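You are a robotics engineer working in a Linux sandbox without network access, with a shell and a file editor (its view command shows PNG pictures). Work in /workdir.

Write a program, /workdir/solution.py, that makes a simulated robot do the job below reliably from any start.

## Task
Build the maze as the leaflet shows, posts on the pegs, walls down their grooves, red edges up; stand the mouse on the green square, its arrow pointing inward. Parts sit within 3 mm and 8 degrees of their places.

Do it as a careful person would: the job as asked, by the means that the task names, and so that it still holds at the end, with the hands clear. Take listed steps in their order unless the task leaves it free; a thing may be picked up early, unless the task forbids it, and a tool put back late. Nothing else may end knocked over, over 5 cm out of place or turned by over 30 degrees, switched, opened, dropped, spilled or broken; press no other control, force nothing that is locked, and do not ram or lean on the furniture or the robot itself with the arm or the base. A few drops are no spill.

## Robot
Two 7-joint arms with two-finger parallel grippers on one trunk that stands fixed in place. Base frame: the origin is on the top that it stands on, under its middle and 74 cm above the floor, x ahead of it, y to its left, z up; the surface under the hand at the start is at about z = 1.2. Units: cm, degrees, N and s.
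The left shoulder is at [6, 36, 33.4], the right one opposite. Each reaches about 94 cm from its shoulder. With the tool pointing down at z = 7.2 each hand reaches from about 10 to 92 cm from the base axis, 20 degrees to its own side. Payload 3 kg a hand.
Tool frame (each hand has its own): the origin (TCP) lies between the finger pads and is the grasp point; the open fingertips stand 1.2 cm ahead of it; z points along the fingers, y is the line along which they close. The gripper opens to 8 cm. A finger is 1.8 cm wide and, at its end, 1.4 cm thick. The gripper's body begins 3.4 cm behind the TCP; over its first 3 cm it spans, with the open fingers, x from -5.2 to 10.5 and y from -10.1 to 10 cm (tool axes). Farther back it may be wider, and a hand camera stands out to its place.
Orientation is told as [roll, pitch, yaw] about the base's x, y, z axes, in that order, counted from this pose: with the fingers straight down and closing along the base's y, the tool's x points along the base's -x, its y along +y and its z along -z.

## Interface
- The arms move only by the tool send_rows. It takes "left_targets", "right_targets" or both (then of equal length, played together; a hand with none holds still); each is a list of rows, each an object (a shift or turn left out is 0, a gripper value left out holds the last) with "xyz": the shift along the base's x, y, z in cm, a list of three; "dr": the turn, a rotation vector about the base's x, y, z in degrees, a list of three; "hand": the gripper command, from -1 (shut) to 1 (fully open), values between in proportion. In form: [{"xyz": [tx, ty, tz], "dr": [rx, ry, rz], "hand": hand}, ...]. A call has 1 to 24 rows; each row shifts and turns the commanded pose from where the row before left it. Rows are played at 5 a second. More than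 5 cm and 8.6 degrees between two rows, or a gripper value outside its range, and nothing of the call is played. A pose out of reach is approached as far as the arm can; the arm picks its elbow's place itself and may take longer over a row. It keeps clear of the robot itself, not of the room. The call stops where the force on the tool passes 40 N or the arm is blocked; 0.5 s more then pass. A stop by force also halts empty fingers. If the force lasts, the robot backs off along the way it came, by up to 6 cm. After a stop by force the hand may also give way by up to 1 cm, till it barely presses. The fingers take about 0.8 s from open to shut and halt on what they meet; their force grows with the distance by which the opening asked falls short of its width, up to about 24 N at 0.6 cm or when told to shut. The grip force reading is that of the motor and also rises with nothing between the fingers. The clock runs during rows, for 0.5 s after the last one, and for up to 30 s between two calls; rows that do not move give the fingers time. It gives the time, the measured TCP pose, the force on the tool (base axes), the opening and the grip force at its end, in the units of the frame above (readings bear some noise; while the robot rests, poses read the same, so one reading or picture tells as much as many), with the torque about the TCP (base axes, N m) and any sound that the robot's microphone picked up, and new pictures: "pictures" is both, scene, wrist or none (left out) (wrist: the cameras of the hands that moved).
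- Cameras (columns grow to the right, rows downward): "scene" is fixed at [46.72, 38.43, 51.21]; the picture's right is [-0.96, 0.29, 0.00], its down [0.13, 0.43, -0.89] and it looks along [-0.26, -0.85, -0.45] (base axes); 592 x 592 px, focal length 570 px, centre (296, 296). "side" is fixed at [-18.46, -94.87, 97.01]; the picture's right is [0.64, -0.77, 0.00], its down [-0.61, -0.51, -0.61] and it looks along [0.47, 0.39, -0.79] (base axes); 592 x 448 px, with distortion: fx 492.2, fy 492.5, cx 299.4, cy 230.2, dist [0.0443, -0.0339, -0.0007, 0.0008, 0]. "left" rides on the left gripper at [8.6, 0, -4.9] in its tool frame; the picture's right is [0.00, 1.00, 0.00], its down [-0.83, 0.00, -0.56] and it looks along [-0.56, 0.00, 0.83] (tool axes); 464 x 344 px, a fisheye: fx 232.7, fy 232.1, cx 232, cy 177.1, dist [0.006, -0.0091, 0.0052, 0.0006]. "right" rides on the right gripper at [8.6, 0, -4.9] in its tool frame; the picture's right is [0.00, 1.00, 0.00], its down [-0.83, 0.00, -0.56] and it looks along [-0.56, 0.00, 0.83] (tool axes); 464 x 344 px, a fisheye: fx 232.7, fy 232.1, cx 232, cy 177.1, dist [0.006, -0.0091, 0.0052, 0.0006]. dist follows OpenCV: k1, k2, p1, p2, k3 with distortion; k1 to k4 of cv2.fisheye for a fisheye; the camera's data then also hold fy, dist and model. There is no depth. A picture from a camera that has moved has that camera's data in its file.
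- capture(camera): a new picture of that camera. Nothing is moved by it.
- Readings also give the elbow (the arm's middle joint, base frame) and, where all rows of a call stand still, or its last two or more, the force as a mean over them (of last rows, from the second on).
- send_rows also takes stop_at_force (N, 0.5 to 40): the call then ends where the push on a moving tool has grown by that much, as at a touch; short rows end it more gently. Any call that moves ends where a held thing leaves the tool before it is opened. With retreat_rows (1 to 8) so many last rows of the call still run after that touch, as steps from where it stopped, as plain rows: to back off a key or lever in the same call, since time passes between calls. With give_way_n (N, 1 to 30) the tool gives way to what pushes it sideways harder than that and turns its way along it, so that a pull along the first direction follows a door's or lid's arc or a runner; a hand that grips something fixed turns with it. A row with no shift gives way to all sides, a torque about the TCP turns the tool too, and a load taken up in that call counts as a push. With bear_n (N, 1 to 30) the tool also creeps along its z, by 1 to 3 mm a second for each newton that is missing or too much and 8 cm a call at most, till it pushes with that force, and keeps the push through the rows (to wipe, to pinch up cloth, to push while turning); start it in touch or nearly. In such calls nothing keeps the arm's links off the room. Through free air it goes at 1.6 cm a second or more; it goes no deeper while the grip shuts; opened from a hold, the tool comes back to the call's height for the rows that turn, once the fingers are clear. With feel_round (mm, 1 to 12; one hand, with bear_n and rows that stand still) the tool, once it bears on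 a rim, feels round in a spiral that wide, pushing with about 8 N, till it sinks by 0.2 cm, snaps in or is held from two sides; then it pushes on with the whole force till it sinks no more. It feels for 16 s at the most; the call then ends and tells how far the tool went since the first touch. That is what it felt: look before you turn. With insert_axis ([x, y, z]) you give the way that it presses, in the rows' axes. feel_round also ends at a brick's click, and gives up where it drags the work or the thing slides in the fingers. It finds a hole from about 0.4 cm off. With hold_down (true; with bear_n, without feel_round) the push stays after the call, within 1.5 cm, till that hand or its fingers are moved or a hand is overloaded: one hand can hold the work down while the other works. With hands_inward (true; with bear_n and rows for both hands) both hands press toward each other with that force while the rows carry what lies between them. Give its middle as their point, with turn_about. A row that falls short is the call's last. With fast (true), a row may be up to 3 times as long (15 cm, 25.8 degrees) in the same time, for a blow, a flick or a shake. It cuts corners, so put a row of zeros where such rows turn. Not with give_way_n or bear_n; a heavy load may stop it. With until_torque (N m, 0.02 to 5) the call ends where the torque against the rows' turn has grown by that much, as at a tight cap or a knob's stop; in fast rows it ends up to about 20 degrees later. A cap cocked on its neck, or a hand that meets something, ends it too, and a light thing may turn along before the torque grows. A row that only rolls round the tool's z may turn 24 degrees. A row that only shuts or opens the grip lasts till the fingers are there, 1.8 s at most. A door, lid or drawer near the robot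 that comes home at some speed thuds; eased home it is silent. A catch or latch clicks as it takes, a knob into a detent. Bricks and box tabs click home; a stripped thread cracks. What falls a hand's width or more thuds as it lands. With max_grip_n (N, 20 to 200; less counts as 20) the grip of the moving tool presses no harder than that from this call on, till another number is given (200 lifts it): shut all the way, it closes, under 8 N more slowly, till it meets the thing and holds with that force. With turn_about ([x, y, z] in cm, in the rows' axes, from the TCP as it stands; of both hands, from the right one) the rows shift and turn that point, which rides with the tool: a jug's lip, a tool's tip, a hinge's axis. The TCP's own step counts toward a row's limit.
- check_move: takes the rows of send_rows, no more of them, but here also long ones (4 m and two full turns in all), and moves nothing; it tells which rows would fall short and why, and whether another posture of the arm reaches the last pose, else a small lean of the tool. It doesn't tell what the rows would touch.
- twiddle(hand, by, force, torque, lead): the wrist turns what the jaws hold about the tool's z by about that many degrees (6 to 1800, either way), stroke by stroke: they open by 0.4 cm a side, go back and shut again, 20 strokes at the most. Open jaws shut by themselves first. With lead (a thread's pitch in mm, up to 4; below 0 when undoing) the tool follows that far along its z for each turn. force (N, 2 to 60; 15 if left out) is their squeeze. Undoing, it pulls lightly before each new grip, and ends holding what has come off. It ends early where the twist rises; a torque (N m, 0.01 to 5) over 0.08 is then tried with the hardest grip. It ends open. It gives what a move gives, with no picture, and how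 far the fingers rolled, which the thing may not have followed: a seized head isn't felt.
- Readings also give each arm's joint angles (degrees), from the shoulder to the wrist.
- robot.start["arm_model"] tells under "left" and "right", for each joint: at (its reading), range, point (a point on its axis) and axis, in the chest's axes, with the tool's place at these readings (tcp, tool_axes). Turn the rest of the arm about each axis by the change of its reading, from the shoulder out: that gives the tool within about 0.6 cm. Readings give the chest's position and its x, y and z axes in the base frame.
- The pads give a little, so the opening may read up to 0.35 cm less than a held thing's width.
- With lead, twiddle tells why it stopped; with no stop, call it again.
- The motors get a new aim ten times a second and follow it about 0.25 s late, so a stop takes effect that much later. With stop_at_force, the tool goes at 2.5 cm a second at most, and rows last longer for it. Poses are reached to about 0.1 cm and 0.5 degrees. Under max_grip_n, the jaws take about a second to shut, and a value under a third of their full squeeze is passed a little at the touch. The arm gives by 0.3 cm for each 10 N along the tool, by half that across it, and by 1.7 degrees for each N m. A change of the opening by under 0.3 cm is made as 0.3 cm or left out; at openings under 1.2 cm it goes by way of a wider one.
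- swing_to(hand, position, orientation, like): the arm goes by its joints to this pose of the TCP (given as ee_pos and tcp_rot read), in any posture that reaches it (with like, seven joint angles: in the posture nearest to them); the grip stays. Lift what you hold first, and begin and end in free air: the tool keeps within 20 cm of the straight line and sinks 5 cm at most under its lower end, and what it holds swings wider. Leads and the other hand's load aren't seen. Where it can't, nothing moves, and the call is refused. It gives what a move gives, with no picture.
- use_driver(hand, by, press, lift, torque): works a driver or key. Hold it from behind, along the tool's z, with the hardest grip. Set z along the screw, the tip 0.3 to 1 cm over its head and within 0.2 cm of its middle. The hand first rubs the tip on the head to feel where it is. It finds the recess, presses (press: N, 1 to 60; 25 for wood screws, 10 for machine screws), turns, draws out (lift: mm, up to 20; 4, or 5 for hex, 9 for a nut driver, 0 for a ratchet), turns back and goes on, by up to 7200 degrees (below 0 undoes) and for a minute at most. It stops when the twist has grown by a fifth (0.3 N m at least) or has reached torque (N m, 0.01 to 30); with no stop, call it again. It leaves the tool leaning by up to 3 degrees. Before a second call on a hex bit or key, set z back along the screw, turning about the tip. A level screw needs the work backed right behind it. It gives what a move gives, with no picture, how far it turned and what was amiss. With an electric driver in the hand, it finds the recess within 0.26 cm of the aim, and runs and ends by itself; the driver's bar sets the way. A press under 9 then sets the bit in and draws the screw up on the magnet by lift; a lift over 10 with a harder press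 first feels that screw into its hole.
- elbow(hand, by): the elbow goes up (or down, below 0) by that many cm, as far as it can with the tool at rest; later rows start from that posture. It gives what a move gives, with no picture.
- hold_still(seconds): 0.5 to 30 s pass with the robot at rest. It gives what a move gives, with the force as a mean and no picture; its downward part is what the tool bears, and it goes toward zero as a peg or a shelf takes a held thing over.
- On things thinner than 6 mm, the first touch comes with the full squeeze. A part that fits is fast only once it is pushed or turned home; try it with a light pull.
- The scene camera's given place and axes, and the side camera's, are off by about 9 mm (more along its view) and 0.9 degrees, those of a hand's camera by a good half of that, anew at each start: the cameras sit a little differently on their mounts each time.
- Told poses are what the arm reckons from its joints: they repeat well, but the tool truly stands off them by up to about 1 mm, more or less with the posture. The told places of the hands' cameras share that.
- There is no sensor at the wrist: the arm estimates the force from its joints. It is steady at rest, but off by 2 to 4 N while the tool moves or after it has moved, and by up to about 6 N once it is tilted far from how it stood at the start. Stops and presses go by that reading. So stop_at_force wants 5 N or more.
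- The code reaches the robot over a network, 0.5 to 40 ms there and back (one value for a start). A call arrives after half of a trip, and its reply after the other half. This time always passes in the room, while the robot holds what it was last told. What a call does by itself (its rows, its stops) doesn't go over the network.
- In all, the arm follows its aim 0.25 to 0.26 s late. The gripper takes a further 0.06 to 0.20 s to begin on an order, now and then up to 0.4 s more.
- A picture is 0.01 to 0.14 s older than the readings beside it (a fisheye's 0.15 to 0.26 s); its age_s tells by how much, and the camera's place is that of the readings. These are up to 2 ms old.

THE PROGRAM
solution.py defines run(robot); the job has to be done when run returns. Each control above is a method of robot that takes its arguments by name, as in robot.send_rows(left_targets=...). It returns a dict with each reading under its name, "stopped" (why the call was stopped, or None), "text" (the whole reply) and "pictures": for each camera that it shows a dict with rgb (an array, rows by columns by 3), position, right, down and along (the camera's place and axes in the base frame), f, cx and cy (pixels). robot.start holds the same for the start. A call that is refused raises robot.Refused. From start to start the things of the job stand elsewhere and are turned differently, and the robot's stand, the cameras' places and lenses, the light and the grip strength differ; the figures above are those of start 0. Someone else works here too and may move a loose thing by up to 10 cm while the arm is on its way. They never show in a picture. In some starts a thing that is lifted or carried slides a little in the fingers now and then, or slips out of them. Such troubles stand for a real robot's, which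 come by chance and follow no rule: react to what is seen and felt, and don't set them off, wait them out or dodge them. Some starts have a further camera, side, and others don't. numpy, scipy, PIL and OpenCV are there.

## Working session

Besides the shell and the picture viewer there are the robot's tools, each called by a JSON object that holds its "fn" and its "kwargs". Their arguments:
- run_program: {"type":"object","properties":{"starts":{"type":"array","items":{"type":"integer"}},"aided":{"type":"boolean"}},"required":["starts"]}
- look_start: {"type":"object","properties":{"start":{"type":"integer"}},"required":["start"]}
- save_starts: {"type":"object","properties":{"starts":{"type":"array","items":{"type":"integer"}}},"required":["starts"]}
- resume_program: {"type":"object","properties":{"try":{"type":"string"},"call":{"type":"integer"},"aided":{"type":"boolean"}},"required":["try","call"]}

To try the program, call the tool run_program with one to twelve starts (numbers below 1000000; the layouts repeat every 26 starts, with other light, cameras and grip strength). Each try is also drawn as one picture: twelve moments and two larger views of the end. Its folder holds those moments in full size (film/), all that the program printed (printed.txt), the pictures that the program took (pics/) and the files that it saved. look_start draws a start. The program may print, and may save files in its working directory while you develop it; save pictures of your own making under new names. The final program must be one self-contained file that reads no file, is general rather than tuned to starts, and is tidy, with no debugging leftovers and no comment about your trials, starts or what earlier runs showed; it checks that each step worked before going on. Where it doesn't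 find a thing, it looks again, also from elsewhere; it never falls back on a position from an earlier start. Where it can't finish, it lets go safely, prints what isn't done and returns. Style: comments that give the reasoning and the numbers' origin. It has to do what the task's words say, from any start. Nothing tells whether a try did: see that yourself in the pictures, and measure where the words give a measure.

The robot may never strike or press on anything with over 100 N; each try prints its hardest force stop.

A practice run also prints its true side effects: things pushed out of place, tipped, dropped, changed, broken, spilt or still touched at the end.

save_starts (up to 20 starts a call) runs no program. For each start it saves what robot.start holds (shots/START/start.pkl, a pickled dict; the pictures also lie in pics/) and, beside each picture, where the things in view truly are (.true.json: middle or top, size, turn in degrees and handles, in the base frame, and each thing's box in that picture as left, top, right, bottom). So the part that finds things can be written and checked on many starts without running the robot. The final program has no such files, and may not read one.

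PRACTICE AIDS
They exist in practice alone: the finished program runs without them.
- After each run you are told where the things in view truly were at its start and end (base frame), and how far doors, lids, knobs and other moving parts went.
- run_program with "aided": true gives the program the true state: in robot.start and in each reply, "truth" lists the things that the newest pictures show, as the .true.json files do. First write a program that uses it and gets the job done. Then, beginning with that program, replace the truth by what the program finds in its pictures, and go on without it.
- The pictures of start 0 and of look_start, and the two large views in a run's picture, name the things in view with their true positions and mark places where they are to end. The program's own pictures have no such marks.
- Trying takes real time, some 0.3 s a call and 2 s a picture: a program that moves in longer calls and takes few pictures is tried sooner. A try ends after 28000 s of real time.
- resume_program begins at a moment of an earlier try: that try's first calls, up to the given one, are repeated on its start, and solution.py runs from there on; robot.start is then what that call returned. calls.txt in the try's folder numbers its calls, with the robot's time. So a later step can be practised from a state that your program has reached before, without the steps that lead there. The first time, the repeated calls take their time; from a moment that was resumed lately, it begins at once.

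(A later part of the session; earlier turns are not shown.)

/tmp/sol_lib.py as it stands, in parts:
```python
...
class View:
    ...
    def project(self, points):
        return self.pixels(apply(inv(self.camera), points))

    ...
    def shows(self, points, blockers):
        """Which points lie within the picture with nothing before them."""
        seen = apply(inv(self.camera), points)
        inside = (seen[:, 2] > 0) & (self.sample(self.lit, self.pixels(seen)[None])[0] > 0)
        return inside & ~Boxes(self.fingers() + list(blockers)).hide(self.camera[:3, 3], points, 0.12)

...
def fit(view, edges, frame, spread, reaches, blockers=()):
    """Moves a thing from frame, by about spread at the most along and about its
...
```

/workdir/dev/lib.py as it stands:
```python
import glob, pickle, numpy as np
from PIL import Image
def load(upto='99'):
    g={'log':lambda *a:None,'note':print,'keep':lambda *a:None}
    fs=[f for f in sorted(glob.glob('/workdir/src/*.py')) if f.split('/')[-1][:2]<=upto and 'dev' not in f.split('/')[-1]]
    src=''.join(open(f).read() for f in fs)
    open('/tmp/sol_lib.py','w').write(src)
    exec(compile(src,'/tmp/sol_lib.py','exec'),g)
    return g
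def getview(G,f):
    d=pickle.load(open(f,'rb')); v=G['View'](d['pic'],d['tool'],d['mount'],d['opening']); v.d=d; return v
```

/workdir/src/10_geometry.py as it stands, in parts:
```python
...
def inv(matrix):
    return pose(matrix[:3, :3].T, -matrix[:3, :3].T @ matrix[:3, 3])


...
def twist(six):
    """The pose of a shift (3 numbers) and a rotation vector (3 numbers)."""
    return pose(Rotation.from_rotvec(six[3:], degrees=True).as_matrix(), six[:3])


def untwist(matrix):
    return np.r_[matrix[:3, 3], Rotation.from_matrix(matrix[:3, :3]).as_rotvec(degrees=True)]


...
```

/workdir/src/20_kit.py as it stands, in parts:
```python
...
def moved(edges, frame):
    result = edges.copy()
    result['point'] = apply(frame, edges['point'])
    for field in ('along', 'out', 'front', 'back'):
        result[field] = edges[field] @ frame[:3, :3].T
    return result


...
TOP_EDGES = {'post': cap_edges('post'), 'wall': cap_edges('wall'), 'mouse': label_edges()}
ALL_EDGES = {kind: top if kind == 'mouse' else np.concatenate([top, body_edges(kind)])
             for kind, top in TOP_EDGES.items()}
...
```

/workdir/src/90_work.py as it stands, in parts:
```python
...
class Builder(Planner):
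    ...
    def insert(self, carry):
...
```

View /workdir/start0/pics/000_scene.png

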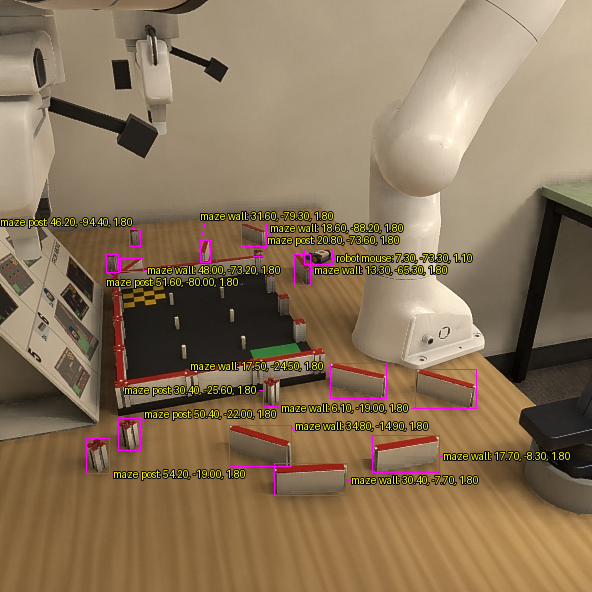

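```bash
cd /workdir; ls runs/009_start12 | head -20; ls runs/009_start12/film; grep -n "held\|blocked\|seated\|result\|PLAN\|sight board" runs/009_start12/log.txt | head -150
```

```text
calls.txt
film
film.png
log.txt
pics
printed.txt
solution.py
v001.pkl
v002.pkl
v003.pkl
v004.pkl
v005.pkl
v006.pkl
v007.pkl
v008.pkl
v009.pkl
v010.pkl
v011.pkl
v012.pkl
v013.pkl
00_0s.png
01_34s.png
02_56s.png
03_92s.png
04_131s.png
05_163s.png
06_225s.png
07_280s.png
08_389s.png
09_535s.png
10_596s.png
11_693s.png
23:  # sight board 0.96 [-0.035  0.156 -0.034  0.194  0.09   0.009]
29:  # sight board 0.94 [ 0.083  0.01  -0.083 -0.193  0.009  0.021]
50:  # sight board 0.91 [-0.125 -0.139  0.088 -0.001  0.045  0.043]
69:  # sight board 0.76 [-0.014 -0.086  0.057  0.001  0.066  0.049]
80:  # sight board 0.92 [ 0.037  0.041 -0.011 -0.002  0.071  0.004]
96:  # sight board 0.96 [ 0.003  0.067 -0.013  0.037  0.076  0.047]
111:  # sight board 0.83 [ 0.025 -0.092  0.06   0.026 -0.012 -0.038]
124:  # sight board 0.87 [-0.053 -0.008 -0.073 -0.223 -0.058  0.049]
138:  # sight board 0.88 [-0.011  0.021  0.031 -0.019  0.021 -0.024]
145:  # sight board 0.91 [ 0.087  0.025 -0.038  0.02   0.104  0.029]
154:  # sight board 0.87 [ 0.045  0.004  0.014 -0.034  0.032  0.091]
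159:  # sight board 0.0 [0. 0. 0. 0. 0. 0.]
166:  # sight board 0.9 [-0.007  0.06  -0.015 -0.01   0.064  0.002]
174:  # sight board 0.94 [ 0.023  0.032 -0.065 -0.013  0.019  0.017]
183:  # sight board 0.96 [ 0.042 -0.032  0.023 -0.033  0.02  -0.014]
191:  # sight board 0.92 [ 0.015 -0.016  0.076 -0.035  0.013 -0.034]
201:  # sight board 0.81 [-0.047 -0.001  0.029 -0.012 -0.016 -0.006]
208:  # sight board 0.92 [-0.071 -0.015 -0.033 -0.036  0.034  0.03 ]
215:  # sight board 0.92 [ 0.026 -0.094  0.04  -0.005  0.009 -0.037]
225:  # PLAN ('post', (1, 2)) right [25.   8.5] (0, 0, 0, 0, 0) 0.24 direct [ 41.3 -19.1]
236:  # held off -0.025 0.101 -0.011 0.2
247:  # held wide [-0.097  0.104 -0.004 -0.002  0.245  0.049] 0.95
248:  # held tight [-0.061  0.1   -0.023 -0.011  0.004  0.049] 0.88
249:  # sight board 0.81 [ 0.025  0.067 -0.021  0.096 -0.086  0.095]
264:  # blocked 0 0 [-0.066  0.019  2.133]
272:  # blocked 0.07 0 [-0.066 -0.021  2.133]
280:  # blocked -0.07 0 [0.054 0.089 2.203]
290:  # seated [-0.086  0.019  0.063]
294:  # sight board 0.85 [ 0.024  0.077 -0.019  0.139 -0.027  0.092]
295:  # result ('post', (1, 2)) [-0.021  0.03   0.065 -0.034  0.308 -0.051] 1.0
296:  # PLAN ('post', (2, 2)) right [34.8  2.6] (0, 0, 0, 0, 0) 0.31 direct [ 41.3 -28.7]
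309:  # held off 0.025 0.216 -0.041 0.2
320:  # held wide [ 0.06   0.096 -0.05   0.031 -0.519  0.008] 0.93
321:  # held tight [ 0.006  0.101 -0.016  0.064 -0.046 -0.008] 0.93
322:  # sight board 0.93 [ 0.136  0.109  0.023 -0.002  0.008 -0.024]
337:  # blocked 0 0 [ 0.004 -0.018  2.082]
345:  # blocked 0.07 0 [ 0.044 -0.008  2.122]
355:  # seated [-0.056  0.012  0.022]
359:  # sight board 0.93 [ 0.102  0.053  0.047  0.004  0.02  -0.062]
360:  # result ('post', (2, 2)) [-0.012  0.016 -0.018  0.061  0.534  0.326] 1.0
361:  # PLAN ('post', (3, 2)) right [ 41.7 -61.9] (0, 0, 0, 0, 0) 0.37 direct [ 41.3 -38.3]
376:  # held off 0.002 0.005 -0.001 -0.2
382:  # held wide [ 0.238  0.082 -0.159 -0.131 -1.12   0.09 ] 0.75
383:  # held tight [ 0.043  0.1   -0.013  0.017  0.133  0.022] 0.75
384:  # sight board 0.88 [ 0.042  0.059 -0.004  0.007 -0.021  0.044]
401:  # seated [0.02  0.045 0.037]
405:  # sight board 0.9 [ 0.022  0.056 -0.036  0.019  0.007  0.033]
406:  # result ('post', (3, 2)) [-0.018  0.058  0.065 -0.2    0.326  0.08 ] 1.0
407:  # PLAN ('post', (1, 1)) right [ 43.9 -55.7] (0, 12, 0, 0, 0) 0.82 direct [ 31.7 -19. ]
423:  # held off -0.013 0.092 -0.001 0.2
432:  # held wide [ 0.104  0.095 -0.078  0.066  0.152  0.035] 0.81
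433:  # held tight [ 0.023  0.105 -0.019  0.087  0.183  0.038] 1.0
434:  # sight board 0.63 [ 0.038  0.078 -0.002 -0.034  0.056 -0.056]
451:  # seated [-0.01   0.035 -0.005]
455:  # sight board 0.8 [ 0.032  0.048 -0.008 -0.061  0.008 -0.077]
456:  # result ('post', (1, 1)) [-0.009  0.03   0.05   0.     0.208 -0.189] 1.0
457:  # PLAN ('post', (2, 1)) right [16.5 -6.2] (0, 24, 0, 0, 0) 1.27 direct [ 31.7 -28.6]
469:  # held off -0.085 -0.336 -0.09 0.1
477:  # held wide [ 0.209  0.019  0.355 -0.132 -3.516 -0.03 ] 0.53
478:  # held tight [-0.     0.001 -0.    -0.007 -0.    -0.001] 0.0
479:  # sight board 0.81 [ 0.026  0.083  0.006 -0.036  0.027 -0.068]
494:  # blocked 0 0 [ 0.049 -0.024  1.974]
502:  # blocked 0.07 0 [-1.000e-03 -4.000e-03  2.114e+00]
510:  # blocked -0.07 0 [ 0.059 -0.004  2.144]
518:  # blocked 0 0.07 [0.039 0.026 1.714]
528:  # seated [ 0.039 -0.064  0.774]
532:  # sight board 0.86 [ 0.041  0.071  0.007  0.054  0.057 -0.064]
533:  # result ('post', (2, 1)) [-0.007  0.012  0.031  0.007  0.111  0.049] 1.0
534:  # PLAN ('post', (3, 1)) right [ 22.5 -52.3] (0, 24, 0, 0, 0) 1.99 direct [ 31.7 -38.2]
543:  # held off 0.05 -0.043 -0.011 0.1
549:  # held wide [-0.023  0.101 -0.034  0.063  0.268  0.042] 0.97
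550:  # held tight [-0.029  0.101 -0.027  0.066  0.105  0.044] 0.97
551:  # sight board 0.78 [ 0.053  0.107 -0.016 -0.105  0.008 -0.03 ]
566:  # blocked 0 0 [-0.04   0.019  1.579]
576:  # seated [-0.03  -0.031  0.019]
580:  # sight board 0.93 [ 0.035  0.096 -0.01   0.015  0.047 -0.005]
581:  # result ('post', (3, 1)) [ 0.006 -0.013  0.076  0.046  0.122  0.446] 1.0
582:  # PLAN ('wall', (3, 2), (3, 3)) right [ 51.7 -67. ] (0, 0, 0, 0, 0) 0.22 direct [ 46.1 -38.3]
596:  # held off 0.007 -0.237 -0.051 -0.1
606:  # held wide [ 0.058  0.087 -0.074  0.127  0.579  0.264] 0.79
607:  # held tight [ 0.01   0.099 -0.028  0.185  0.322  0.307] 0.83
608:  # sight board 0.82 [0.017 0.063 0.006 0.013 0.052 0.007]
625:  # seated [0.044 0.019 0.012]
629:  # sight board 0.76 [ 0.023  0.062  0.002  0.004  0.038 -0.029]
630:  # result ('wall', (3, 2), (3, 3)) [ 0.092  0.025 -0.082 -0.016  0.664  0.073] 0.91
631:  # PLAN ('wall', (2, 2), (3, 2)) right [48.5 -2.6] (0, 0, 0, 0, 0) 0.34 direct [ 41.3 -33.5]
640:  # held off 0.023 0.08 -0.011 0.5
647:  # held wide [ 0.018  0.09  -0.016  0.078  0.458  0.252] 1.0
648:  # held tight [ 0.006  0.092 -0.009  0.093  0.275  0.28 ] 1.0
649:  # sight board 0.84 [ 0.08   0.005  0.029 -0.104  0.034 -0.097]
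666:  # seated [0.046 0.005 0.009]
670:  # sight board 0.92 [ 0.04   0.051  0.05  -0.129  0.037 -0.064]
671:  # result ('wall', (2, 2), (3, 2)) [ 0.09   0.087 -0.069 -0.095  0.568 -0.052] 0.91
672:  # PLAN ('wall', (2, 1), (2, 2)) right [27.1 -0.1] (0, -10, 0, 0, 0) 0.74 direct [ 36.5 -28.6]
689:  # held off 0.009 0.033 -0.0 -0.2
698:  # held wide [-0.064  0.087 -0.024  0.126  0.036  0.5  ] 0.86
699:  # held tight [-0.06   0.088 -0.021  0.138  0.051  0.487] 0.84
700:  # sight board 0.89 [0.064 0.097 0.033 0.005 0.021 0.037]
717:  # seated [-0.052 -0.076 -0.011]
721:  # sight board 0.91 [ 0.122  0.052  0.014  0.072  0.005 -0.045]
722:  # result ('wall', (2, 1), (2, 2)) [-0.023  0.1   -0.096 -0.184  0.34   0.254] 0.91
723:  # PLAN ('wall', (1, 1), (1, 2)) right [ 9.3 11.9] (0, 0, 0, 0, 0) 0.72 direct [ 36.5 -19. ]
737:  # held off -0.068 -0.097 -0.061 0.1
748:  # held wide [ 0.027  0.065 -0.101 -0.022  0.995  0.201] 0.58
749:  # held tight [-0.044  0.085 -0.018  0.163  0.067  0.281] 0.57
750:  # sight board 0.72 [ 0.054  0.023 -0.016 -0.116  0.035 -0.066]
767:  # seated [-0.042 -0.057  0.053]
771:  # sight board 0.75 [ 0.03   0.012  0.007 -0.09   0.042 -0.087]
772:  # result ('wall', (1, 1), (1, 2)) [ 0.069 -0.037 -0.034  0.05   0.575  0.353] 0.88
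773:  # PLAN ('wall', (1, 0), (1, 1)) right [ 14.9 -63.1] (0, 24, 0, 0, 0) 1.32 direct [ 26.9 -19. ]
784:  # held off 0.028 -0.012 -0.01 -0.1
791:  # held wide [ 0.191  0.036 -0.349 -0.08   0.065  0.002] 0.71
792:  # held tight [-0.036  0.085 -0.025  0.182  0.183  0.242] 0.78
793:  # sight board 0.66 [ 0.006  0.067  0.013 -0.065  0.066  0.031]
810:  # seated [ 0.009 -0.012 -0.015]
814:  # sight board 0.75 [ 0.031  0.081  0.    -0.086  0.082 -0.024]
815:  # result ('wall', (1, 0), (1, 1)) [ 0.064  0.025 -0.093 -0.054  0.489 -0.309] 0.94
816:  # PLAN ('wall', (3, 1), (4, 1)) right [53.1  2.6] (0, 24, 0, 0, 0) 2.23 direct [ 31.7 -43. ]
825:  # held off 0.038 -0.01 -0.011 -0.3
835:  # held wide [ 0.075  0.049 -0.215 -0.148  0.408  0.202] 0.74
836:  # held tight [-0.054  0.081 -0.025  0.055  0.217  0.324] 0.89
837:  # sight board 0.84 [ 0.053  0.039 -0.035 -0.025  0.076 -0.011]
852:  # blocked 0 0 [0.06  0.015 3.415]
862:  # seated [-0.03   0.005  0.035]
866:  # sight board 0.88 [ 0.014  0.041 -0.025  0.062  0.133 -0.013]
867:  # result ('wall', (3, 1), (4, 1)) [ 0.019  0.085 -0.056 -0.114  0.255  0.116] 0.91
868:  # PLAN ('wall', (1, 0), (2, 0)) right [ 58.5 -54.2] (-1.8, -10, 0, 0, 0) 2.89 direct [ 22.1 -23.8]
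879:  # held off 0.04 0.093 -0.001 -0.0
891:  # held wide [ 0.084  0.085 -0.09  -0.045 -0.107  0.253] 0.89
892:  # held tight [ 0.021  0.096 -0.031  0.018  0.015  0.157] 0.81
893:  # sight board 0.64 [ 0.08   0.038  0.043  0.058  0.107 -0.033]
910:  # seated [ 0.017 -0.063 -0.03 ]
914:  # sight board 0.78 [ 0.085  0.038  0.061  0.015  0.103 -0.053]
915:  # result ('wall', (1, 0), (2, 0)) [ 0.001  0.078 -0.095 -0.115  0.45  -0.119] 0.82
916:  # PLAN ('wall', (2, 0), (3, 0)) left [12.8  1. ] (1.8, 24, 0, 0, 0) 4.75 direct [ 22.1 -33.4]
```

```bash
cd /workdir; sed -n 225,360p runs/009_start12/log.txt | cut -c1-230
```

```text
  # PLAN ('post', (1, 2)) right [25.   8.5] (0, 0, 0, 0, 0) 0.24 direct [ 41.3 -19.1]
    100.2 r rows [53.15, -4.65, 19.22] [0.5, 34.3, -90.3] F[-0.9, -0.7, 3.2] w2.62 g0.0 j[11, 12, 20, 131, 55, 31, 73] 
    104.1 r swing(1) [24.98, 8.47, 9.26] [-0.1, -0.2, 149.8] F[-1.6, 0.4, 1.0] w2.62 g0.0 j[24, 20, 39, 139, -28, 27, -63] 
  # view v023 cpu 9
  #   seen wall [27.01 -0.25] 75.1 0.68
  #   seen post [16.49 -6.16] 10.6 1.0
  #   seen post [24.82  8.43] 149.3 1.0
  # fetch off [ 0.13  0.14 -0.    0.    0.   -0.44] 16.59276413307556
    106.1 r rows [24.81, 8.4, 5.42] [0.0, 0.3, 149.7] F[-2.6, 1.3, 3.0] w2.62 g0.0 j[30, 26, 32, 138, -36, 24, -57] 
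    107.8 r rows [24.82, 8.44, 2.8] [0.1, -0.2, 149.2] F[-2.3, 0.0, 0.9] w2.62 g0.1 j[33, 30, 28, 136, -40, 21, -54] 
    109.0 r rows [24.81, 8.44, 2.81] [0.1, -0.2, 149.2] F[-2.4, -0.1, 1.2] w1.58 g34.0 j[33, 30, 28, 136, -40, 21, -54] 
  # held off -0.025 0.101 -0.011 0.2
    110.3 r rows [24.8, 8.49, 9.29] [0.1, -0.2, 149.2] F[-2.4, 0.7, -0.7] w1.58 g34.1 j[24, 21, 39, 139, -28, 27, -62] 
    112.1 r swing(3) [36.2, 1.77, 14.11] [-10.2, -1.7, 119.6] F[-1.9, 0.7, 0.3] w1.58 g34.3 j[15, 8, 34, 147, -21, 17, -52] 
    113.5 r swing(3) [41.23, -19.08, 10.42] [-0.2, 0.0, 89.9] F[-2.0, 0.6, 1.4] w1.58 g34.5 j[-1, 3, 26, 158, -4, 19, -61] 
    115.3 r rows [41.41, -19.02, 8.55] [0.3, -0.2, 90.0] F[-1.8, 2.3, 2.4] w1.58 g33.9 j[-1, 7, 24, 157, -10, 17, -58] 
    116.0 r rows [41.28, -19.03, 8.33] [0.2, -0.2, 90.0] F[-2.2, 1.8, 1.2] w1.58 g33.8 j[0, 8, 24, 157, -10, 16, -57] 
    116.8 r rows [41.35, -19.07, 8.43] [-0.2, 0.0, 90.0] F[-2.3, 0.7, 1.5] w1.58 g34.0 j[0, 8, 23, 157, -11, 16, -56] 
    117.5 r rows [41.31, -19.08, 8.42] [-0.1, -0.5, 89.5] F[-1.2, 0.3, 2.3] w1.58 g34.1 j[0, 8, 24, 157, -10, 16, -57] 
    118.3 r rows [41.24, -19.01, 8.41] [0.2, -0.1, 90.0] F[-1.3, -0.2, 2.3] w1.58 g34.2 j[0, 8, 24, 157, -10, 16, -57] 
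    119.0 r rows [41.4, -19.02, 8.41] [-0.1, -0.4, 90.1] F[-2.2, 1.7, 0.5] w1.58 g34.2 j[0, 8, 24, 157, -10, 16, -58] 
  # view v024 cpu 9
  # held wide [-0.097  0.104 -0.004 -0.002  0.245  0.049] 0.95
  # held tight [-0.061  0.1   -0.023 -0.011  0.004  0.049] 0.88
  # sight board 0.81 [ 0.025  0.067 -0.021  0.096 -0.086  0.095]
  # target [ 41.346 -19.079   3.967]
    121.3 r rows [41.3, -19.06, 6.18] [-0.1, -0.4, 90.1] F[-3.8, 2.7, 3.4] w1.58 g34.0 j[6, 12, 16, 156, -14, 12, -54] 
    122.0 r rows [41.39, -19.12, 6.27] [0.2, 0.0, 90.1] F[-2.9, 0.1, 4.0] w1.58 g34.3 j[6, 12, 16, 156, -14, 13, -54] 
    122.7 r rows [41.35, -19.1, 6.22] [0.2, 0.0, 90.1] F[-1.8, 1.3, 4.0] w1.58 g34.3 j[6, 12, 16, 156, -15, 13, -54] 
    123.5 r rows [41.36, -19.11, 6.23] [-0.1, -0.4, 89.7] F[-0.2, 0.3, 4.5] w1.58 g33.7 j[6, 12, 16, 156, -14, 12, -54] 
    124.2 r rows [41.27, -19.04, 6.2] [-0.1, -0.4, 90.2] F[-1.4, -0.5, 2.9] w1.58 g34.2 j[6, 12, 16, 156, -14, 12, -54] 
    124.9 r rows [41.39, -19.02, 6.23] [0.0, -0.4, 90.2] F[-3.5, 1.3, 3.2] w1.58 g34.2 j[6, 12, 16, 156, -14, 12, -54] 
    125.6 r rows [41.35, -19.09, 6.2] [0.3, 0.0, 89.6] F[-3.6, 1.5, 3.8] w1.58 g33.9 j[6, 12, 16, 156, -14, 13, -54] 
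    126.4 r rows [41.35, -19.09, 6.2] [-0.1, -0.4, 90.2] F[-2.4, -0.1, 1.4] w1.58 g34.1 j[6, 12, 16, 156, -14, 12, -54] 
    127.1 r rows [41.34, -19.1, 6.19] [0.0, -0.4, 90.1] F[-2.4, -0.1, 1.4] w1.58 g33.6 j[6, 12, 16, 156, -14, 12, -54] 
    127.8 r rows [41.39, -19.03, 6.27] [0.5, -0.3, 90.0] F[-2.1, 0.8, 2.7] w1.58 g34.2 j[5, 12, 17, 156, -13, 13, -55] 
    128.5 r rows [41.37, -19.05, 6.27] [0.0, -0.1, 90.1] F[-3.8, -1.3, 1.9] w1.58 g33.6 j[6, 12, 16, 156, -15, 13, -54] 
    129.4 r rows [41.36, -19.12, 6.2] [0.1, -0.5, 90.1] F[-2.2, 0.7, 1.7] w1.58 g33.9 j[6, 12, 17, 156, -14, 12, -55] 
    130.7 r rows [41.28, -19.06, 6.1] [0.1, -0.5, 90.2] F[-3.4, 0.3, 2.2] w1.58 g33.9 j[6, 12, 16, 156, -14, 12, -55] STOP stopped in row 4 (right hand): the force on the tool changed by as much as was asked; the commanded pose no
  # blocked 0 0 [-0.066  0.019  2.133]
    131.4 r rows [41.44, -19.28, 6.22] [0.1, -0.5, 90.1] F[-0.8, 0.3, 1.1] w1.58 g34.1 j[5, 12, 16, 156, -14, 12, -55] 
    132.1 r rows [41.27, -19.15, 6.21] [-0.1, 0.2, 90.1] F[-1.0, 1.5, 1.2] w1.58 g33.9 j[7, 12, 15, 156, -16, 13, -53] 
    132.8 r rows [41.39, -19.1, 6.19] [0.1, -0.5, 90.1] F[-1.7, 2.0, 1.9] w1.58 g34.2 j[6, 12, 16, 156, -14, 12, -55] 
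    133.7 r rows [41.37, -19.16, 6.22] [0.3, -0.1, 90.1] F[-3.1, 1.3, 2.1] w1.58 g33.9 j[6, 12, 16, 156, -14, 13, -55] 
    134.4 r rows [41.37, -19.18, 6.22] [0.0, -0.5, 90.1] F[-2.2, 2.4, 2.8] w1.58 g34.3 j[6, 12, 16, 156, -14, 12, -55] 
    135.1 r rows [41.27, -19.13, 6.22] [0.0, -0.5, 90.1] F[-3.1, 2.4, 3.9] w1.58 g34.2 j[6, 12, 16, 157, -14, 12, -55] 
    136.8 r rows [41.28, -19.1, 6.1] [0.2, -0.3, 89.7] F[-0.7, 2.8, 3.3] w1.58 g34.1 j[6, 12, 16, 156, -14, 12, -54] STOP stopped in row 6 (right hand): the force on the tool changed by as much as was asked; the commanded pose now
  # blocked 0.07 0 [-0.066 -0.021  2.133]
    137.5 r rows [41.36, -19.06, 6.15] [0.0, -0.1, 90.1] F[-0.7, 0.9, 0.8] w1.58 g33.7 j[6, 12, 16, 156, -15, 12, -54] 
    138.2 r rows [41.41, -18.97, 6.26] [0.0, -0.1, 90.1] F[-0.3, 1.0, 0.7] w1.58 g34.4 j[6, 12, 16, 156, -15, 13, -54] 
    139.1 r rows [41.31, -18.99, 6.23] [0.4, -0.4, 90.0] F[-2.3, 0.1, 1.8] w1.58 g33.6 j[5, 12, 17, 156, -13, 13, -55] 
    139.8 r rows [41.38, -19.06, 6.24] [0.0, -0.1, 90.0] F[-2.9, 1.3, 2.1] w1.58 g34.2 j[6, 12, 16, 156, -15, 12, -54] 
    140.6 r rows [41.3, -19.0, 6.25] [-0.3, -0.5, 90.0] F[-2.6, 0.7, 2.1] w1.58 g33.8 j[6, 12, 16, 157, -14, 12, -54] 
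    141.3 r rows [41.31, -19.01, 6.22] [0.4, -0.4, 90.0] F[-2.7, 0.9, 2.7] w1.58 g34.6 j[5, 12, 17, 156, -13, 13, -55] 
    142.3 r rows [41.4, -18.99, 6.17] [0.4, -0.4, 90.0] F[-2.0, 0.0, 1.3] w1.58 g34.1 j[5, 12, 17, 156, -14, 13, -55] STOP stopped in row 2 (right hand): the force on the tool changed by as much as was asked; the commanded pose no
  # blocked -0.07 0 [0.054 0.089 2.203]
    143.0 r rows [41.25, -19.06, 6.29] [-0.1, -0.1, 90.0] F[-1.6, -0.8, 2.5] w1.58 g33.7 j[6, 12, 16, 156, -15, 12, -54] 
    143.7 r rows [41.26, -19.05, 6.11] [0.0, -0.1, 90.0] F[-2.3, 0.7, 2.1] w1.58 g34.3 j[6, 12, 16, 156, -15, 12, -54] 
    144.5 r rows [41.36, -19.13, 6.21] [0.4, -0.4, 90.5] F[-3.5, 1.0, -0.2] w1.58 g34.7 j[5, 12, 17, 156, -14, 13, -56] 
    145.2 r rows [41.26, -19.06, 6.32] [-0.3, -0.6, 90.1] F[-2.2, -0.1, 1.4] w1.58 g34.0 j[6, 12, 16, 157, -14, 12, -54] 
    145.9 r rows [41.22, -19.14, 6.14] [0.0, -0.1, 90.0] F[-1.7, 0.6, 3.1] w1.58 g34.5 j[6, 12, 16, 156, -15, 12, -54] 
    146.6 r rows [41.27, -19.04, 6.24] [0.4, -0.4, 90.0] F[-3.0, 0.2, 2.0] w1.58 g33.8 j[5, 12, 17, 156, -13, 13, -55] 
    148.8 r rows [41.25, -19.04, 5.46] [0.2, -0.2, 90.1] F[-3.1, 3.7, 3.6] w1.58 g33.6 j[7, 14, 15, 156, -16, 12, -53] 
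    149.9 r rows [41.24, -19.04, 4.21] [0.2, -0.2, 90.1] F[-4.5, 1.6, 3.8] w1.58 g34.1 j[9, 16, 12, 155, -19, 10, -51] 
    151.4 r rows [41.26, -19.06, 4.03] [0.1, -0.2, 90.0] F[-7.9, 0.3, 9.0] w1.58 g33.8 j[10, 16, 11, 155, -19, 9, -50] 
  # seated [-0.086  0.019  0.063]
    152.8 r rows [41.27, -19.06, 4.03] [0.1, -0.1, 90.0] F[-2.2, -0.7, 1.9] w2.38 g0.0 j[10, 16, 11, 155, -19, 9, -50] 
    154.1 r rows [41.23, -19.07, 10.28] [0.1, -0.2, 90.0] F[-2.0, 2.1, -0.3] w2.38 g0.0 j[2, 3, 23, 158, -3, 19, -62] 
  # view v025 cpu 9
  # sight board 0.85 [ 0.024  0.077 -0.019  0.139 -0.027  0.092]
  # result ('post', (1, 2)) [-0.021  0.03   0.065 -0.034  0.308 -0.051] 1.0
  # PLAN ('post', (2, 2)) right [34.8  2.6] (0, 0, 0, 0, 0) 0.31 direct [ 41.3 -28.7]
    156.9 r rows [41.25, -19.07, 10.26] [0.1, -0.2, 90.0] F[-2.0, 2.1, -0.3] w2.68 g0.1 j[2, 3, 23, 158, -3, 19, -62] 
    158.9 r swing(1) [34.84, 2.67, 9.29] [-0.3, -0.1, 80.9] F[-0.6, 0.2, 2.7] w2.68 g0.0 j[30, 16, 21, 140, -15, 25, -17] 
  # view v026 cpu 10
  #   seen wall [27.07 -0.14] 75.8 0.65
  #   seen wall [48.54 -2.59] 4.8 0.85
  #   seen post [34.72  2.8 ] 80.6 0.75
  #   seen wall [53.09  2.59] 19.6 1.0
  # fetch off [ 0.15  0.13 -0.    0.    0.   -0.35] 16.594123921146828
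    160.9 r rows [34.7, 2.79, 5.39] [0.4, 0.2, 80.9] F[-2.2, 1.1, 4.4] w2.68 g0.1 j[32, 23, 18, 139, -19, 21, -14] 
    161.7 r rows [34.69, 2.8, 5.39] [-0.3, -0.2, 80.4] F[-2.0, 1.1, 2.1] w2.68 g0.0 j[33, 23, 17, 139, -20, 20, -12] 
    163.4 r rows [34.7, 2.78, 2.85] [0.2, -0.2, 80.4] F[-2.5, 0.3, 3.0] w2.68 g0.1 j[35, 27, 15, 138, -22, 17, -11] 
    164.3 r rows [34.69, 2.77, 2.84] [0.2, -0.2, 80.4] F[-2.5, 0.2, 3.1] w1.58 g33.8 j[35, 27, 15, 138, -22, 17, -11] 
  # held off 0.025 0.216 -0.041 0.2
    165.6 r rows [34.7, 2.78, 9.32] [0.4, 0.1, 80.5] F[-1.8, 2.7, 2.8] w1.58 g34.1 j[29, 17, 22, 140, -14, 25, -17] 
    167.9 r swing(3) [43.43, -7.35, 14.9] [-10.8, 2.9, 129.3] F[-4.2, 1.4, 0.0] w1.58 g33.8 j[23, 4, 13, 150, -12, 16, -82] 
    170.6 r swing(9) [41.29, -28.71, 10.48] [0.0, -0.2, 179.5] F[-3.6, 1.4, 0.3] w1.58 g34.0 j[6, -1, 6, 163, 1, 18, -168] 
    171.7 r rows [41.26, -28.61, 8.46] [0.0, -0.2, -179.5] F[-1.5, -0.5, 3.4] w1.58 g34.3 j[6, 3, 6, 163, -1, 14, -168] 
    172.5 r rows [41.39, -28.65, 8.46] [-0.1, -0.2, 179.9] F[-2.6, 1.3, 1.9] w1.58 g33.8 j[6, 3, 6, 163, -1, 14, -168] 
    173.2 r rows [41.38, -28.64, 8.46] [-0.1, -0.2, 180.0] F[-2.6, 1.2, 1.9] w1.58 g33.9 j[6, 3, 6, 163, -1, 14, -168] 
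    173.9 r rows [41.21, -28.64, 8.44] [0.2, 0.1, 179.7] F[-2.5, 1.1, 5.3] w1.58 g33.9 j[6, 3, 6, 163, -2, 14, -166] 
    174.6 r rows [41.44, -28.63, 8.43] [-0.1, -0.3, 179.6] F[-4.1, 0.0, 0.3] w1.58 g34.2 j[6, 4, 6, 162, -1, 14, -167] 
    175.4 r rows [41.29, -28.68, 8.43] [-0.1, -0.3, -179.9] F[-2.1, -0.1, 2.0] w1.58 g34.0 j[5, 3, 6, 163, -1, 14, -168] 
  # view v027 cpu 10
  # held wide [ 0.06   0.096 -0.05   0.031 -0.519  0.008] 0.93
  # held tight [ 0.006  0.101 -0.016  0.064 -0.046 -0.008] 0.93
  # sight board 0.93 [ 0.136  0.109  0.023 -0.002  0.008 -0.024]
  # target [ 41.186 -28.662   4.048]
    177.6 r rows [41.16, -28.71, 6.28] [0.2, 0.0, -179.8] F[-3.6, 0.7, 1.4] w1.58 g33.7 j[6, 8, 4, 162, -5, 10, -165] 
    178.3 r rows [41.21, -28.61, 6.27] [0.2, 0.0, 179.6] F[-1.7, 1.1, 2.9] w1.58 g33.8 j[6, 8, 4, 162, -5, 10, -164] 
    179.1 r rows [41.22, -28.61, 6.37] [-0.1, -0.4, 179.6] F[-1.1, 2.6, 1.9] w1.58 g33.6 j[6, 8, 5, 162, -4, 10, -165] 
    179.8 r rows [41.15, -28.72, 6.32] [0.3, 0.1, -179.8] F[-1.8, 1.3, 1.5] w1.58 g34.2 j[6, 8, 4, 162, -5, 10, -164] 
    180.5 r rows [41.2, -28.61, 6.25] [-0.1, -0.3, 179.7] F[-4.0, 1.0, 0.8] w1.58 g34.5 j[6, 8, 5, 162, -4, 10, -165] 
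    181.2 r rows [41.2, -28.7, 6.31] [-0.1, -0.3, -179.8] F[-3.4, 0.4, 3.9] w1.58 g34.6 j[5, 8, 5, 162, -4, 10, -166] 
    181.9 r rows [41.19, -28.69, 6.3] [0.2, 0.1, 179.7] F[-2.1, -0.1, 4.3] w1.58 g34.0 j[6, 8, 4, 162, -5, 10, -164] 
    182.7 r rows [41.21, -28.58, 6.3] [-0.1, -0.4, 179.7] F[-2.7, 0.6, 3.2] w1.58 g34.3 j[6, 8, 5, 162, -4, 10, -165] 
    183.4 r rows [41.17, -28.67, 6.29] [0.2, 0.1, -179.8] F[-3.3, 0.0, 3.1] w1.58 g34.5 j[6, 8, 4, 162, -5, 10, -164] 
    184.1 r rows [41.18, -28.67, 6.28] [-0.1, -0.3, 179.7] F[-2.7, 0.5, 1.4] w1.58 g34.3 j[5, 8, 5, 162, -4, 10, -165] 
    184.8 r rows [41.18, -28.67, 6.28] [-0.1, -0.3, 179.7] F[-2.7, 0.5, 1.4] w1.58 g33.8 j[5, 8, 5, 162, -4, 10, -165] 
    185.6 r rows [41.18, -28.68, 6.38] [0.2, 0.1, -179.7] F[-2.7, 2.0, 1.4] w1.58 g33.9 j[6, 8, 4, 162, -5, 10, -165] 
    187.2 r rows [41.19, -28.68, 6.13] [0.1, -0.1, -179.7] F[-2.3, -0.4, 4.8] w1.58 g33.5 j[6, 9, 5, 162, -5, 9, -165] STOP stopped in row 6 (right hand): the force on the tool changed by as much as was asked; the commanded pose n
  # blocked 0 0 [ 0.004 -0.018  2.082]
    188.0 r rows [41.29, -28.65, 6.25] [0.2, -0.1, 179.8] F[-3.8, 0.2, 2.0] w1.58 g34.3 j[6, 8, 5, 162, -5, 10, -164] 
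    188.7 r rows [41.31, -28.65, 6.33] [0.2, 0.0, 179.8] F[-3.7, 0.0, 0.0] w1.58 g34.5 j[6, 8, 5, 162, -5, 10, -164] 
    189.4 r rows [41.26, -28.69, 6.32] [-0.1, -0.4, 179.7] F[-1.6, -0.6, 0.4] w1.58 g33.7 j[5, 8, 6, 162, -4, 10, -166] 
    190.1 r rows [41.16, -28.65, 6.31] [0.2, 0.0, 179.8] F[-0.9, -0.2, 3.4] w1.58 g34.1 j[6, 8, 5, 162, -5, 10, -164] 
    190.9 r rows [41.31, -28.64, 6.26] [-0.1, -0.4, 179.8] F[-2.6, 1.0, 2.7] w1.58 g34.1 j[5, 8, 6, 162, -4, 10, -166] 
    191.6 r rows [41.3, -28.63, 6.26] [0.2, 0.0, 179.8] F[-2.5, 1.3, 0.9] w1.58 g33.7 j[6, 8, 5, 162, -5, 10, -164] 
    193.0 r rows [41.23, -28.67, 6.17] [0.2, 0.0, 179.8] F[-1.9, 2.1, 2.3] w1.58 g33.5 j[6, 9, 5, 162, -5, 9, -164] STOP stopped in row 5 (right hand): the force on the tool changed by as much as was asked; the commanded pose now 
  # blocked 0.07 0 [ 0.044 -0.008  2.122]
    193.9 r rows [41.18, -28.66, 6.29] [-0.1, -0.3, -180.0] F[-1.5, 0.0, 1.8] w1.58 g33.7 j[5, 8, 6, 162, -4, 10, -165] 
    194.6 r rows [41.18, -28.65, 6.29] [-0.1, -0.3, -179.9] F[-1.6, -0.1, 1.7] w1.58 g33.6 j[5, 8, 6, 162, -4, 10, -165] 
    195.4 r rows [40.99, -28.66, 6.34] [0.2, 0.1, 179.6] F[-2.9, 1.8, 2.5] w1.58 g33.9 j[6, 8, 5, 163, -6, 9, -164] 
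    196.1 r rows [41.15, -28.67, 6.33] [-0.1, -0.3, -179.9] F[-3.1, 1.1, 0.8] w1.58 g34.3 j[5, 8, 6, 162, -4, 10, -165] 
    196.9 r rows [41.12, -28.63, 6.28] [0.2, 0.0, 179.8] F[-4.2, 0.8, 1.8] w1.58 g33.8 j[6, 8, 5, 162, -5, 10, -164] 
    197.6 r rows [41.08, -28.7, 6.31] [0.1, 0.0, 179.8] F[-2.9, 1.0, 1.6] w1.58 g34.0 j[5, 8, 5, 162, -5, 10, -164] 
    199.8 r rows [41.1, -28.67, 5.51] [0.1, 0.0, 179.8] F[-2.6, -0.8, 3.0] w1.58 g34.0 j[6, 10, 4, 162, -6, 8, -163] 
    200.9 r rows [41.1, -28.66, 4.3] [0.2, 0.0, 179.8] F[-0.6, 0.1, 2.7] w1.58 g33.9 j[7, 13, 3, 161, -8, 6, -162] 
    202.4 r rows [41.13, -28.65, 4.07] [0.2, -0.1, 179.8] F[-5.2, 0.3, 6.5] w1.58 g34.0 j[7, 13, 3, 161, -8, 6, -162] 
  # seated [-0.056  0.012  0.022]
    204.2 r rows [41.12, -28.66, 4.07] [0.2, 0.0, 179.8] F[-2.8, 0.4, 0.6] w2.38 g0.1 j[7, 13, 3, 161, -8, 5, -162] 
    205.6 r rows [41.07, -28.68, 10.34] [0.2, -0.5, 179.8] F[-1.8, 0.4, 1.6] w2.38 g0.2 j[3, -1, 9, 163, 0, 18, -168] 
  # view v028 cpu 10
  # sight board 0.93 [ 0.102  0.053  0.047  0.004  0.02  -0.062]
  # result ('post', (2, 2)) [-0.012  0.016 -0.018  0.061  0.534  0.326] 1.0
```

```bash
cd /workdir; for s in 4 12; do grep -n "held wide" -B1 -A1 runs/009_start$s/log.txt | awk '/view/{v=$4} /held wide/{print v, $0}' | cut -c1-120; echo; done; grep -n "held wide" -B1 runs/009_start21/log.txt runs/009_start6/log.txt | cut -c1-140 | grep -v "^--" | paste - - | cut -c1-200
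```

```text
v013 149:  # held wide [ 0.108  0.078 -0.015  0.01   0.025 -0.002] 0.93
v016 191:  # held wide [-0.13   0.047  0.249 -0.026 -1.573  0.012] 0.27
v019 240:  # held wide [ 0.235  0.084 -0.082 -0.088 -0.283  0.036] 1.0
v022 284:  # held wide [ 0.126  0.074 -0.054 -0.105 -0.425  0.096] 0.89

v024 247:  # held wide [-0.097  0.104 -0.004 -0.002  0.245  0.049] 0.95
v027 320:  # held wide [ 0.06   0.096 -0.05   0.031 -0.519  0.008] 0.93
v030 382:  # held wide [ 0.238  0.082 -0.159 -0.131 -1.12   0.09 ] 0.75
v033 432:  # held wide [ 0.104  0.095 -0.078  0.066  0.152  0.035] 0.81
v036 477:  # held wide [ 0.209  0.019  0.355 -0.132 -3.516 -0.03 ] 0.53
v039 549:  # held wide [-0.023  0.101 -0.034  0.063  0.268  0.042] 0.97
v042 606:  # held wide [ 0.058  0.087 -0.074  0.127  0.579  0.264] 0.79
v045 647:  # held wide [ 0.018  0.09  -0.016  0.078  0.458  0.252] 1.0
v048 698:  # held wide [-0.064  0.087 -0.024  0.126  0.036  0.5  ] 0.86
v051 748:  # held wide [ 0.027  0.065 -0.101 -0.022  0.995  0.201] 0.58
v054 791:  # held wide [ 0.191  0.036 -0.349 -0.08   0.065  0.002] 0.71
v057 835:  # held wide [ 0.075  0.049 -0.215 -0.148  0.408  0.202] 0.74
v060 891:  # held wide [ 0.084  0.085 -0.09  -0.045 -0.107  0.253] 0.89

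runs/009_start21/log.txt-108-  # view v010 cpu 4	runs/009_start21/log.txt:109:  # held wide [-0.04  -0.026 -0.025  0.032 -0.143  0.028] 1.0
runs/009_start21/log.txt-206-  # view v013 cpu 5	runs/009_start21/log.txt:207:  # held wide [-0.102 -0.022  0.046  0.024  1.007 -0.016] 0.93
runs/009_start21/log.txt-255-  # view v016 cpu 5	runs/009_start21/log.txt:256:  # held wide [-0.01  -0.02  -0.011 -0.011  0.325 -0.012] 1.0
runs/009_start21/log.txt-303-  # view v019 cpu 7	runs/009_start21/log.txt:304:  # held wide [-0.039 -0.014 -0.04   0.077  0.503  0.003] 1.0
runs/009_start21/log.txt-348-  # view v022 cpu 9	runs/009_start21/log.txt:349:  # held wide [-0.07  -0.018 -0.032  0.061  0.658  0.024] 1.0
runs/009_start21/log.txt-390-  # view v025 cpu 10	runs/009_start21/log.txt:391:  # held wide [-0.025 -0.021 -0.015 -0.03   0.341  0.009] 1.0
runs/009_start21/log.txt-437-  # view v028 cpu 10	runs/009_start21/log.txt:438:  # held wide [ 0.08  -0.003 -0.046  0.024  0.219  0.005] 0.88
runs/009_start21/log.txt-483-  # view v031 cpu 11	runs/009_start21/log.txt:484:  # held wide [-0.023 -0.017 -0.033  0.031  0.152  0.006] 0.95
runs/009_start21/log.txt-524-  # view v034 cpu 12	runs/009_start21/log.txt:525:  # held wide [ 0.004 -0.006 -0.068 -0.041  0.207  0.023] 0.9
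runs/009_start21/log.txt-572-  # view v037 cpu 13	runs/009_start21/log.txt:573:  # held wide [ 0.048 -0.003 -0.063  0.085  0.42  -0.039] 0.98
runs/009_start6/log.txt-168-  # view v013 cpu 4	runs/009_start6/log.txt:169:  # held wide [-0.139  0.039  0.057  0.048  0.527  0.018] 1.0
runs/009_start6/log.txt-211-  # view v016 cpu 6	runs/009_start6/log.txt:212:  # held wide [-0.114  0.046  0.029  0.041  0.21   0.003] 0.95
runs/009_start6/log.txt-271-  # view v019 cpu 7	runs/009_start6/log.txt:272:  # held wide [-0.051  0.049  0.026  0.082  0.265  0.033] 0.95
runs/009_start6/log.txt-323-  # view v022 cpu 8	runs/009_start6/log.txt:324:  # held wide [-0.12   0.038  0.113  0.09   0.69   0.037] 0.95
runs/009_start6/log.txt-385-  # view v028 cpu 10	runs/009_start6/log.txt:386:  # held wide [-0.145  0.061 -0.066  0.078 -1.005 -0.018] 0.9
```

```bash
cd /workdir; cat > dev/t11.py <<'E'
import sys; sys.path.insert(0,'dev')
from lib import *
import time
G=load('70'); globals().update(G)
def wire(v,kind,frame,im,k,col):
    e=moved(ALL_EDGES[kind],frame); s=moved(e,inv(v.camera))
    keep=((s['point']*s['front']).sum(1)<0)&((s['point']*s['back']).sum(1)>=0)&v.shows(e['point'],[])
    for p in v.project(e['point'][keep]): cv2.circle(im,(int((p[0]+.5)*k),int((p[1]+.5)*k)),1,col,-1)
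def held_fit(v,kind,held):
    tool=v.tool
    def attempt(start,spread,reaches):
        fr=v.tool@twist(start)
        if reaches[0]>4:
            fr,_=fit(v,moved(TOP_EDGES[kind],held),fr,[.5,.1,.5,.3,3 if kind=='post' else 8,.3],reaches)
        return fit(v,moved(ALL_EDGES[kind],held),fr,spread,(4,3,2,2))
    R=[attempt(np.zeros(6),[.06,.1,.06,.3,.4,.3],(4,))]
    if R[0][1]<0.75 or ALL:
        for z in (0,0.6,1.2):
          for p in (0,-10,10):
            d=tool[:3,:3].T@[0,0,-z]
            R.append(attempt(np.r_[d[0],0,d[2],0,p,0],[.3,.1,.3,.3,5,.3],(12,8,4)))
    return R
ALL=True
if __name__=='__main__':
  ims=[]
  for f in sys.argv[1:]:
    v=getview(G,f); kind,held=v.d['held']; t0=time.time()
    R=held_fit(v,kind,held)
    print(f,kind,'%.2fs'%(time.time()-t0))
    for fr,s in R: print('   ',untwist(inv(v.tool@held)@fr@held).round(2),untwist(inv(v.tool)@fr).round(2),round(s,2))
    im=cv2.resize(v.rgb,None,fx=3,fy=3,interpolation=cv2.INTER_CUBIC)
    wire(v,kind,v.tool@held,im,3,(0,0,255)); wire(v,kind,max(R,key=lambda r:r[1])[0]@held,im,3,(0,255,0))
    ims.append(im[300:1032,400:1000])
  Image.fromarray(np.hstack(ims)).save('/tmp/m.png')
E
python dev/t11.py runs/009_start4/v016.pkl runs/009_start12/v036.pkl runs/009_start12/v051.pkl
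```

```text
runs/009_start4/v016.pkl post 0.14s
    [-0.03  0.09 -0.01  0.04  0.03 -0.03] [ 0.02  0.08  0.01 -0.04  0.03  0.03] 0.27
    [-0.11  0.09 -0.21  0.04  3.76 -0.02] [-0.08  0.09  0.22 -0.04  3.76  0.02] 0.41
    [ 0.28  0.07 -0.23  0.01 -5.82 -0.05] [ 0.    0.07  0.24 -0.01 -5.82  0.05] 0.35
    [-3.300e-01  9.000e-02 -1.500e-01  3.000e-02  1.012e+01 -1.000e-02] [-1.600e-01  9.000e-02  2.000e-01 -3.000e-02  1.012e+01  1.000e-02] 0.47
    [ 0.09  0.08 -0.94 -0.05  1.98 -0.  ] [-0.19  0.08  0.94  0.05  1.98  0.  ] 0.87
    [ 0.51  0.04 -0.69 -0.07 -7.42 -0.01] [-0.15  0.04  0.71  0.07 -7.42  0.01] 0.39
    [ 0.07  0.08 -0.91 -0.01  1.85 -0.01] [-0.16  0.08  0.92  0.01  1.85  0.01] 0.82
    [ 0.1   0.07 -0.95 -0.06  2.08 -0.  ] [-0.21  0.07  0.95  0.06  2.08  0.  ] 0.87
    [ 0.04  0.09 -1.19  0.03 -8.61 -0.02] [ 0.38  0.09  1.21 -0.03 -8.61  0.02] 0.43
    [ 0.1   0.07 -0.95 -0.05  2.18 -0.02] [-0.21  0.07  0.95  0.05  2.18  0.02] 0.87
runs/009_start12/v036.pkl post 0.13s
    [-0.02  0.11  0.   -0.    0.01 -0.01] [0.02 0.11 0.01 0.   0.01 0.01] 0.15
    [-0.08  0.09 -0.01 -0.02 -1.21 -0.01] [ 0.12  0.09  0.06  0.02 -1.21  0.02] 0.21
    [ 0.05  0.11 -0.77 -0.04 -2.24  0.  ] [-0.26  0.11  0.73  0.04 -2.24  0.01] 0.97
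    [-3.100e-01  8.000e-02 -1.100e-01  0.000e+00  1.211e+01 -1.000e-02] [-3.400e-01  8.000e-02  5.000e-02 -1.000e-02  1.211e+01  1.000e-02] 0.32
    [ 0.06  0.11 -0.79 -0.04 -2.11  0.01] [-0.27  0.11  0.74  0.04 -2.11  0.01] 1.0
    [ 0.07  0.11 -0.8  -0.04 -2.12  0.01] [-0.29  0.12  0.75  0.04 -2.12  0.  ] 1.0
    [-0.11  0.09 -0.69 -0.08 -0.37 -0.01] [-0.16  0.09  0.69  0.07 -0.37  0.04] 0.76
    [ 0.06  0.11 -0.8  -0.04 -2.1   0.01] [-0.28  0.11  0.74  0.04 -2.1   0.01] 1.0
    [ 0.08  0.12 -0.82 -0.03 -2.07  0.01] [-0.31  0.12  0.76  0.03 -2.07  0.  ] 1.0
    [ 0.06  0.11 -0.81 -0.06 -1.97  0.01] [-0.3   0.11  0.76  0.06 -1.97  0.01] 0.97
runs/009_start12/v051.pkl wall 0.14s
    [ 0.09  0.1   0.02 -0.19  0.3  -0.12] [-0.1   0.1  -0.02  0.19  0.3   0.12] 0.88
    [ 0.11  0.1  -0.01 -0.22  0.42 -0.1 ] [-0.13  0.11  0.01  0.22  0.42  0.1 ] 0.86
    [ 0.11  0.1  -0.01 -0.22  0.41 -0.1 ] [-0.13  0.11  0.01  0.22  0.41  0.1 ] 0.86
    [ 0.11  0.1  -0.01 -0.22  0.42 -0.09] [-0.13  0.11  0.01  0.22  0.42  0.09] 0.86
    [ 0.11  0.1  -0.01 -0.22  0.42 -0.1 ] [-0.13  0.11  0.01  0.22  0.42  0.1 ] 0.86
    [ 0.1   0.1  -0.01 -0.22  0.42 -0.09] [-0.13  0.11  0.01  0.22  0.42  0.09] 0.86
    [ 0.11  0.11 -0.01 -0.22  0.44 -0.04] [-0.13  0.12  0.01  0.22  0.44  0.04] 0.86
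    [ 0.18  0.12 -0.91 -0.15 -0.44 -0.03] [-0.16  0.13  0.91  0.15 -0.44  0.03] 0.28
    [ 0.49  0.12 -0.54 -0.12 -9.92 -0.06] [ 0.01  0.13  0.57  0.12 -9.92  0.06] 0.29
    [ 0.12  0.11 -0.09 -0.31  0.94 -0.03] [-0.17  0.12  0.09  0.31  0.94  0.03] 0.9
```

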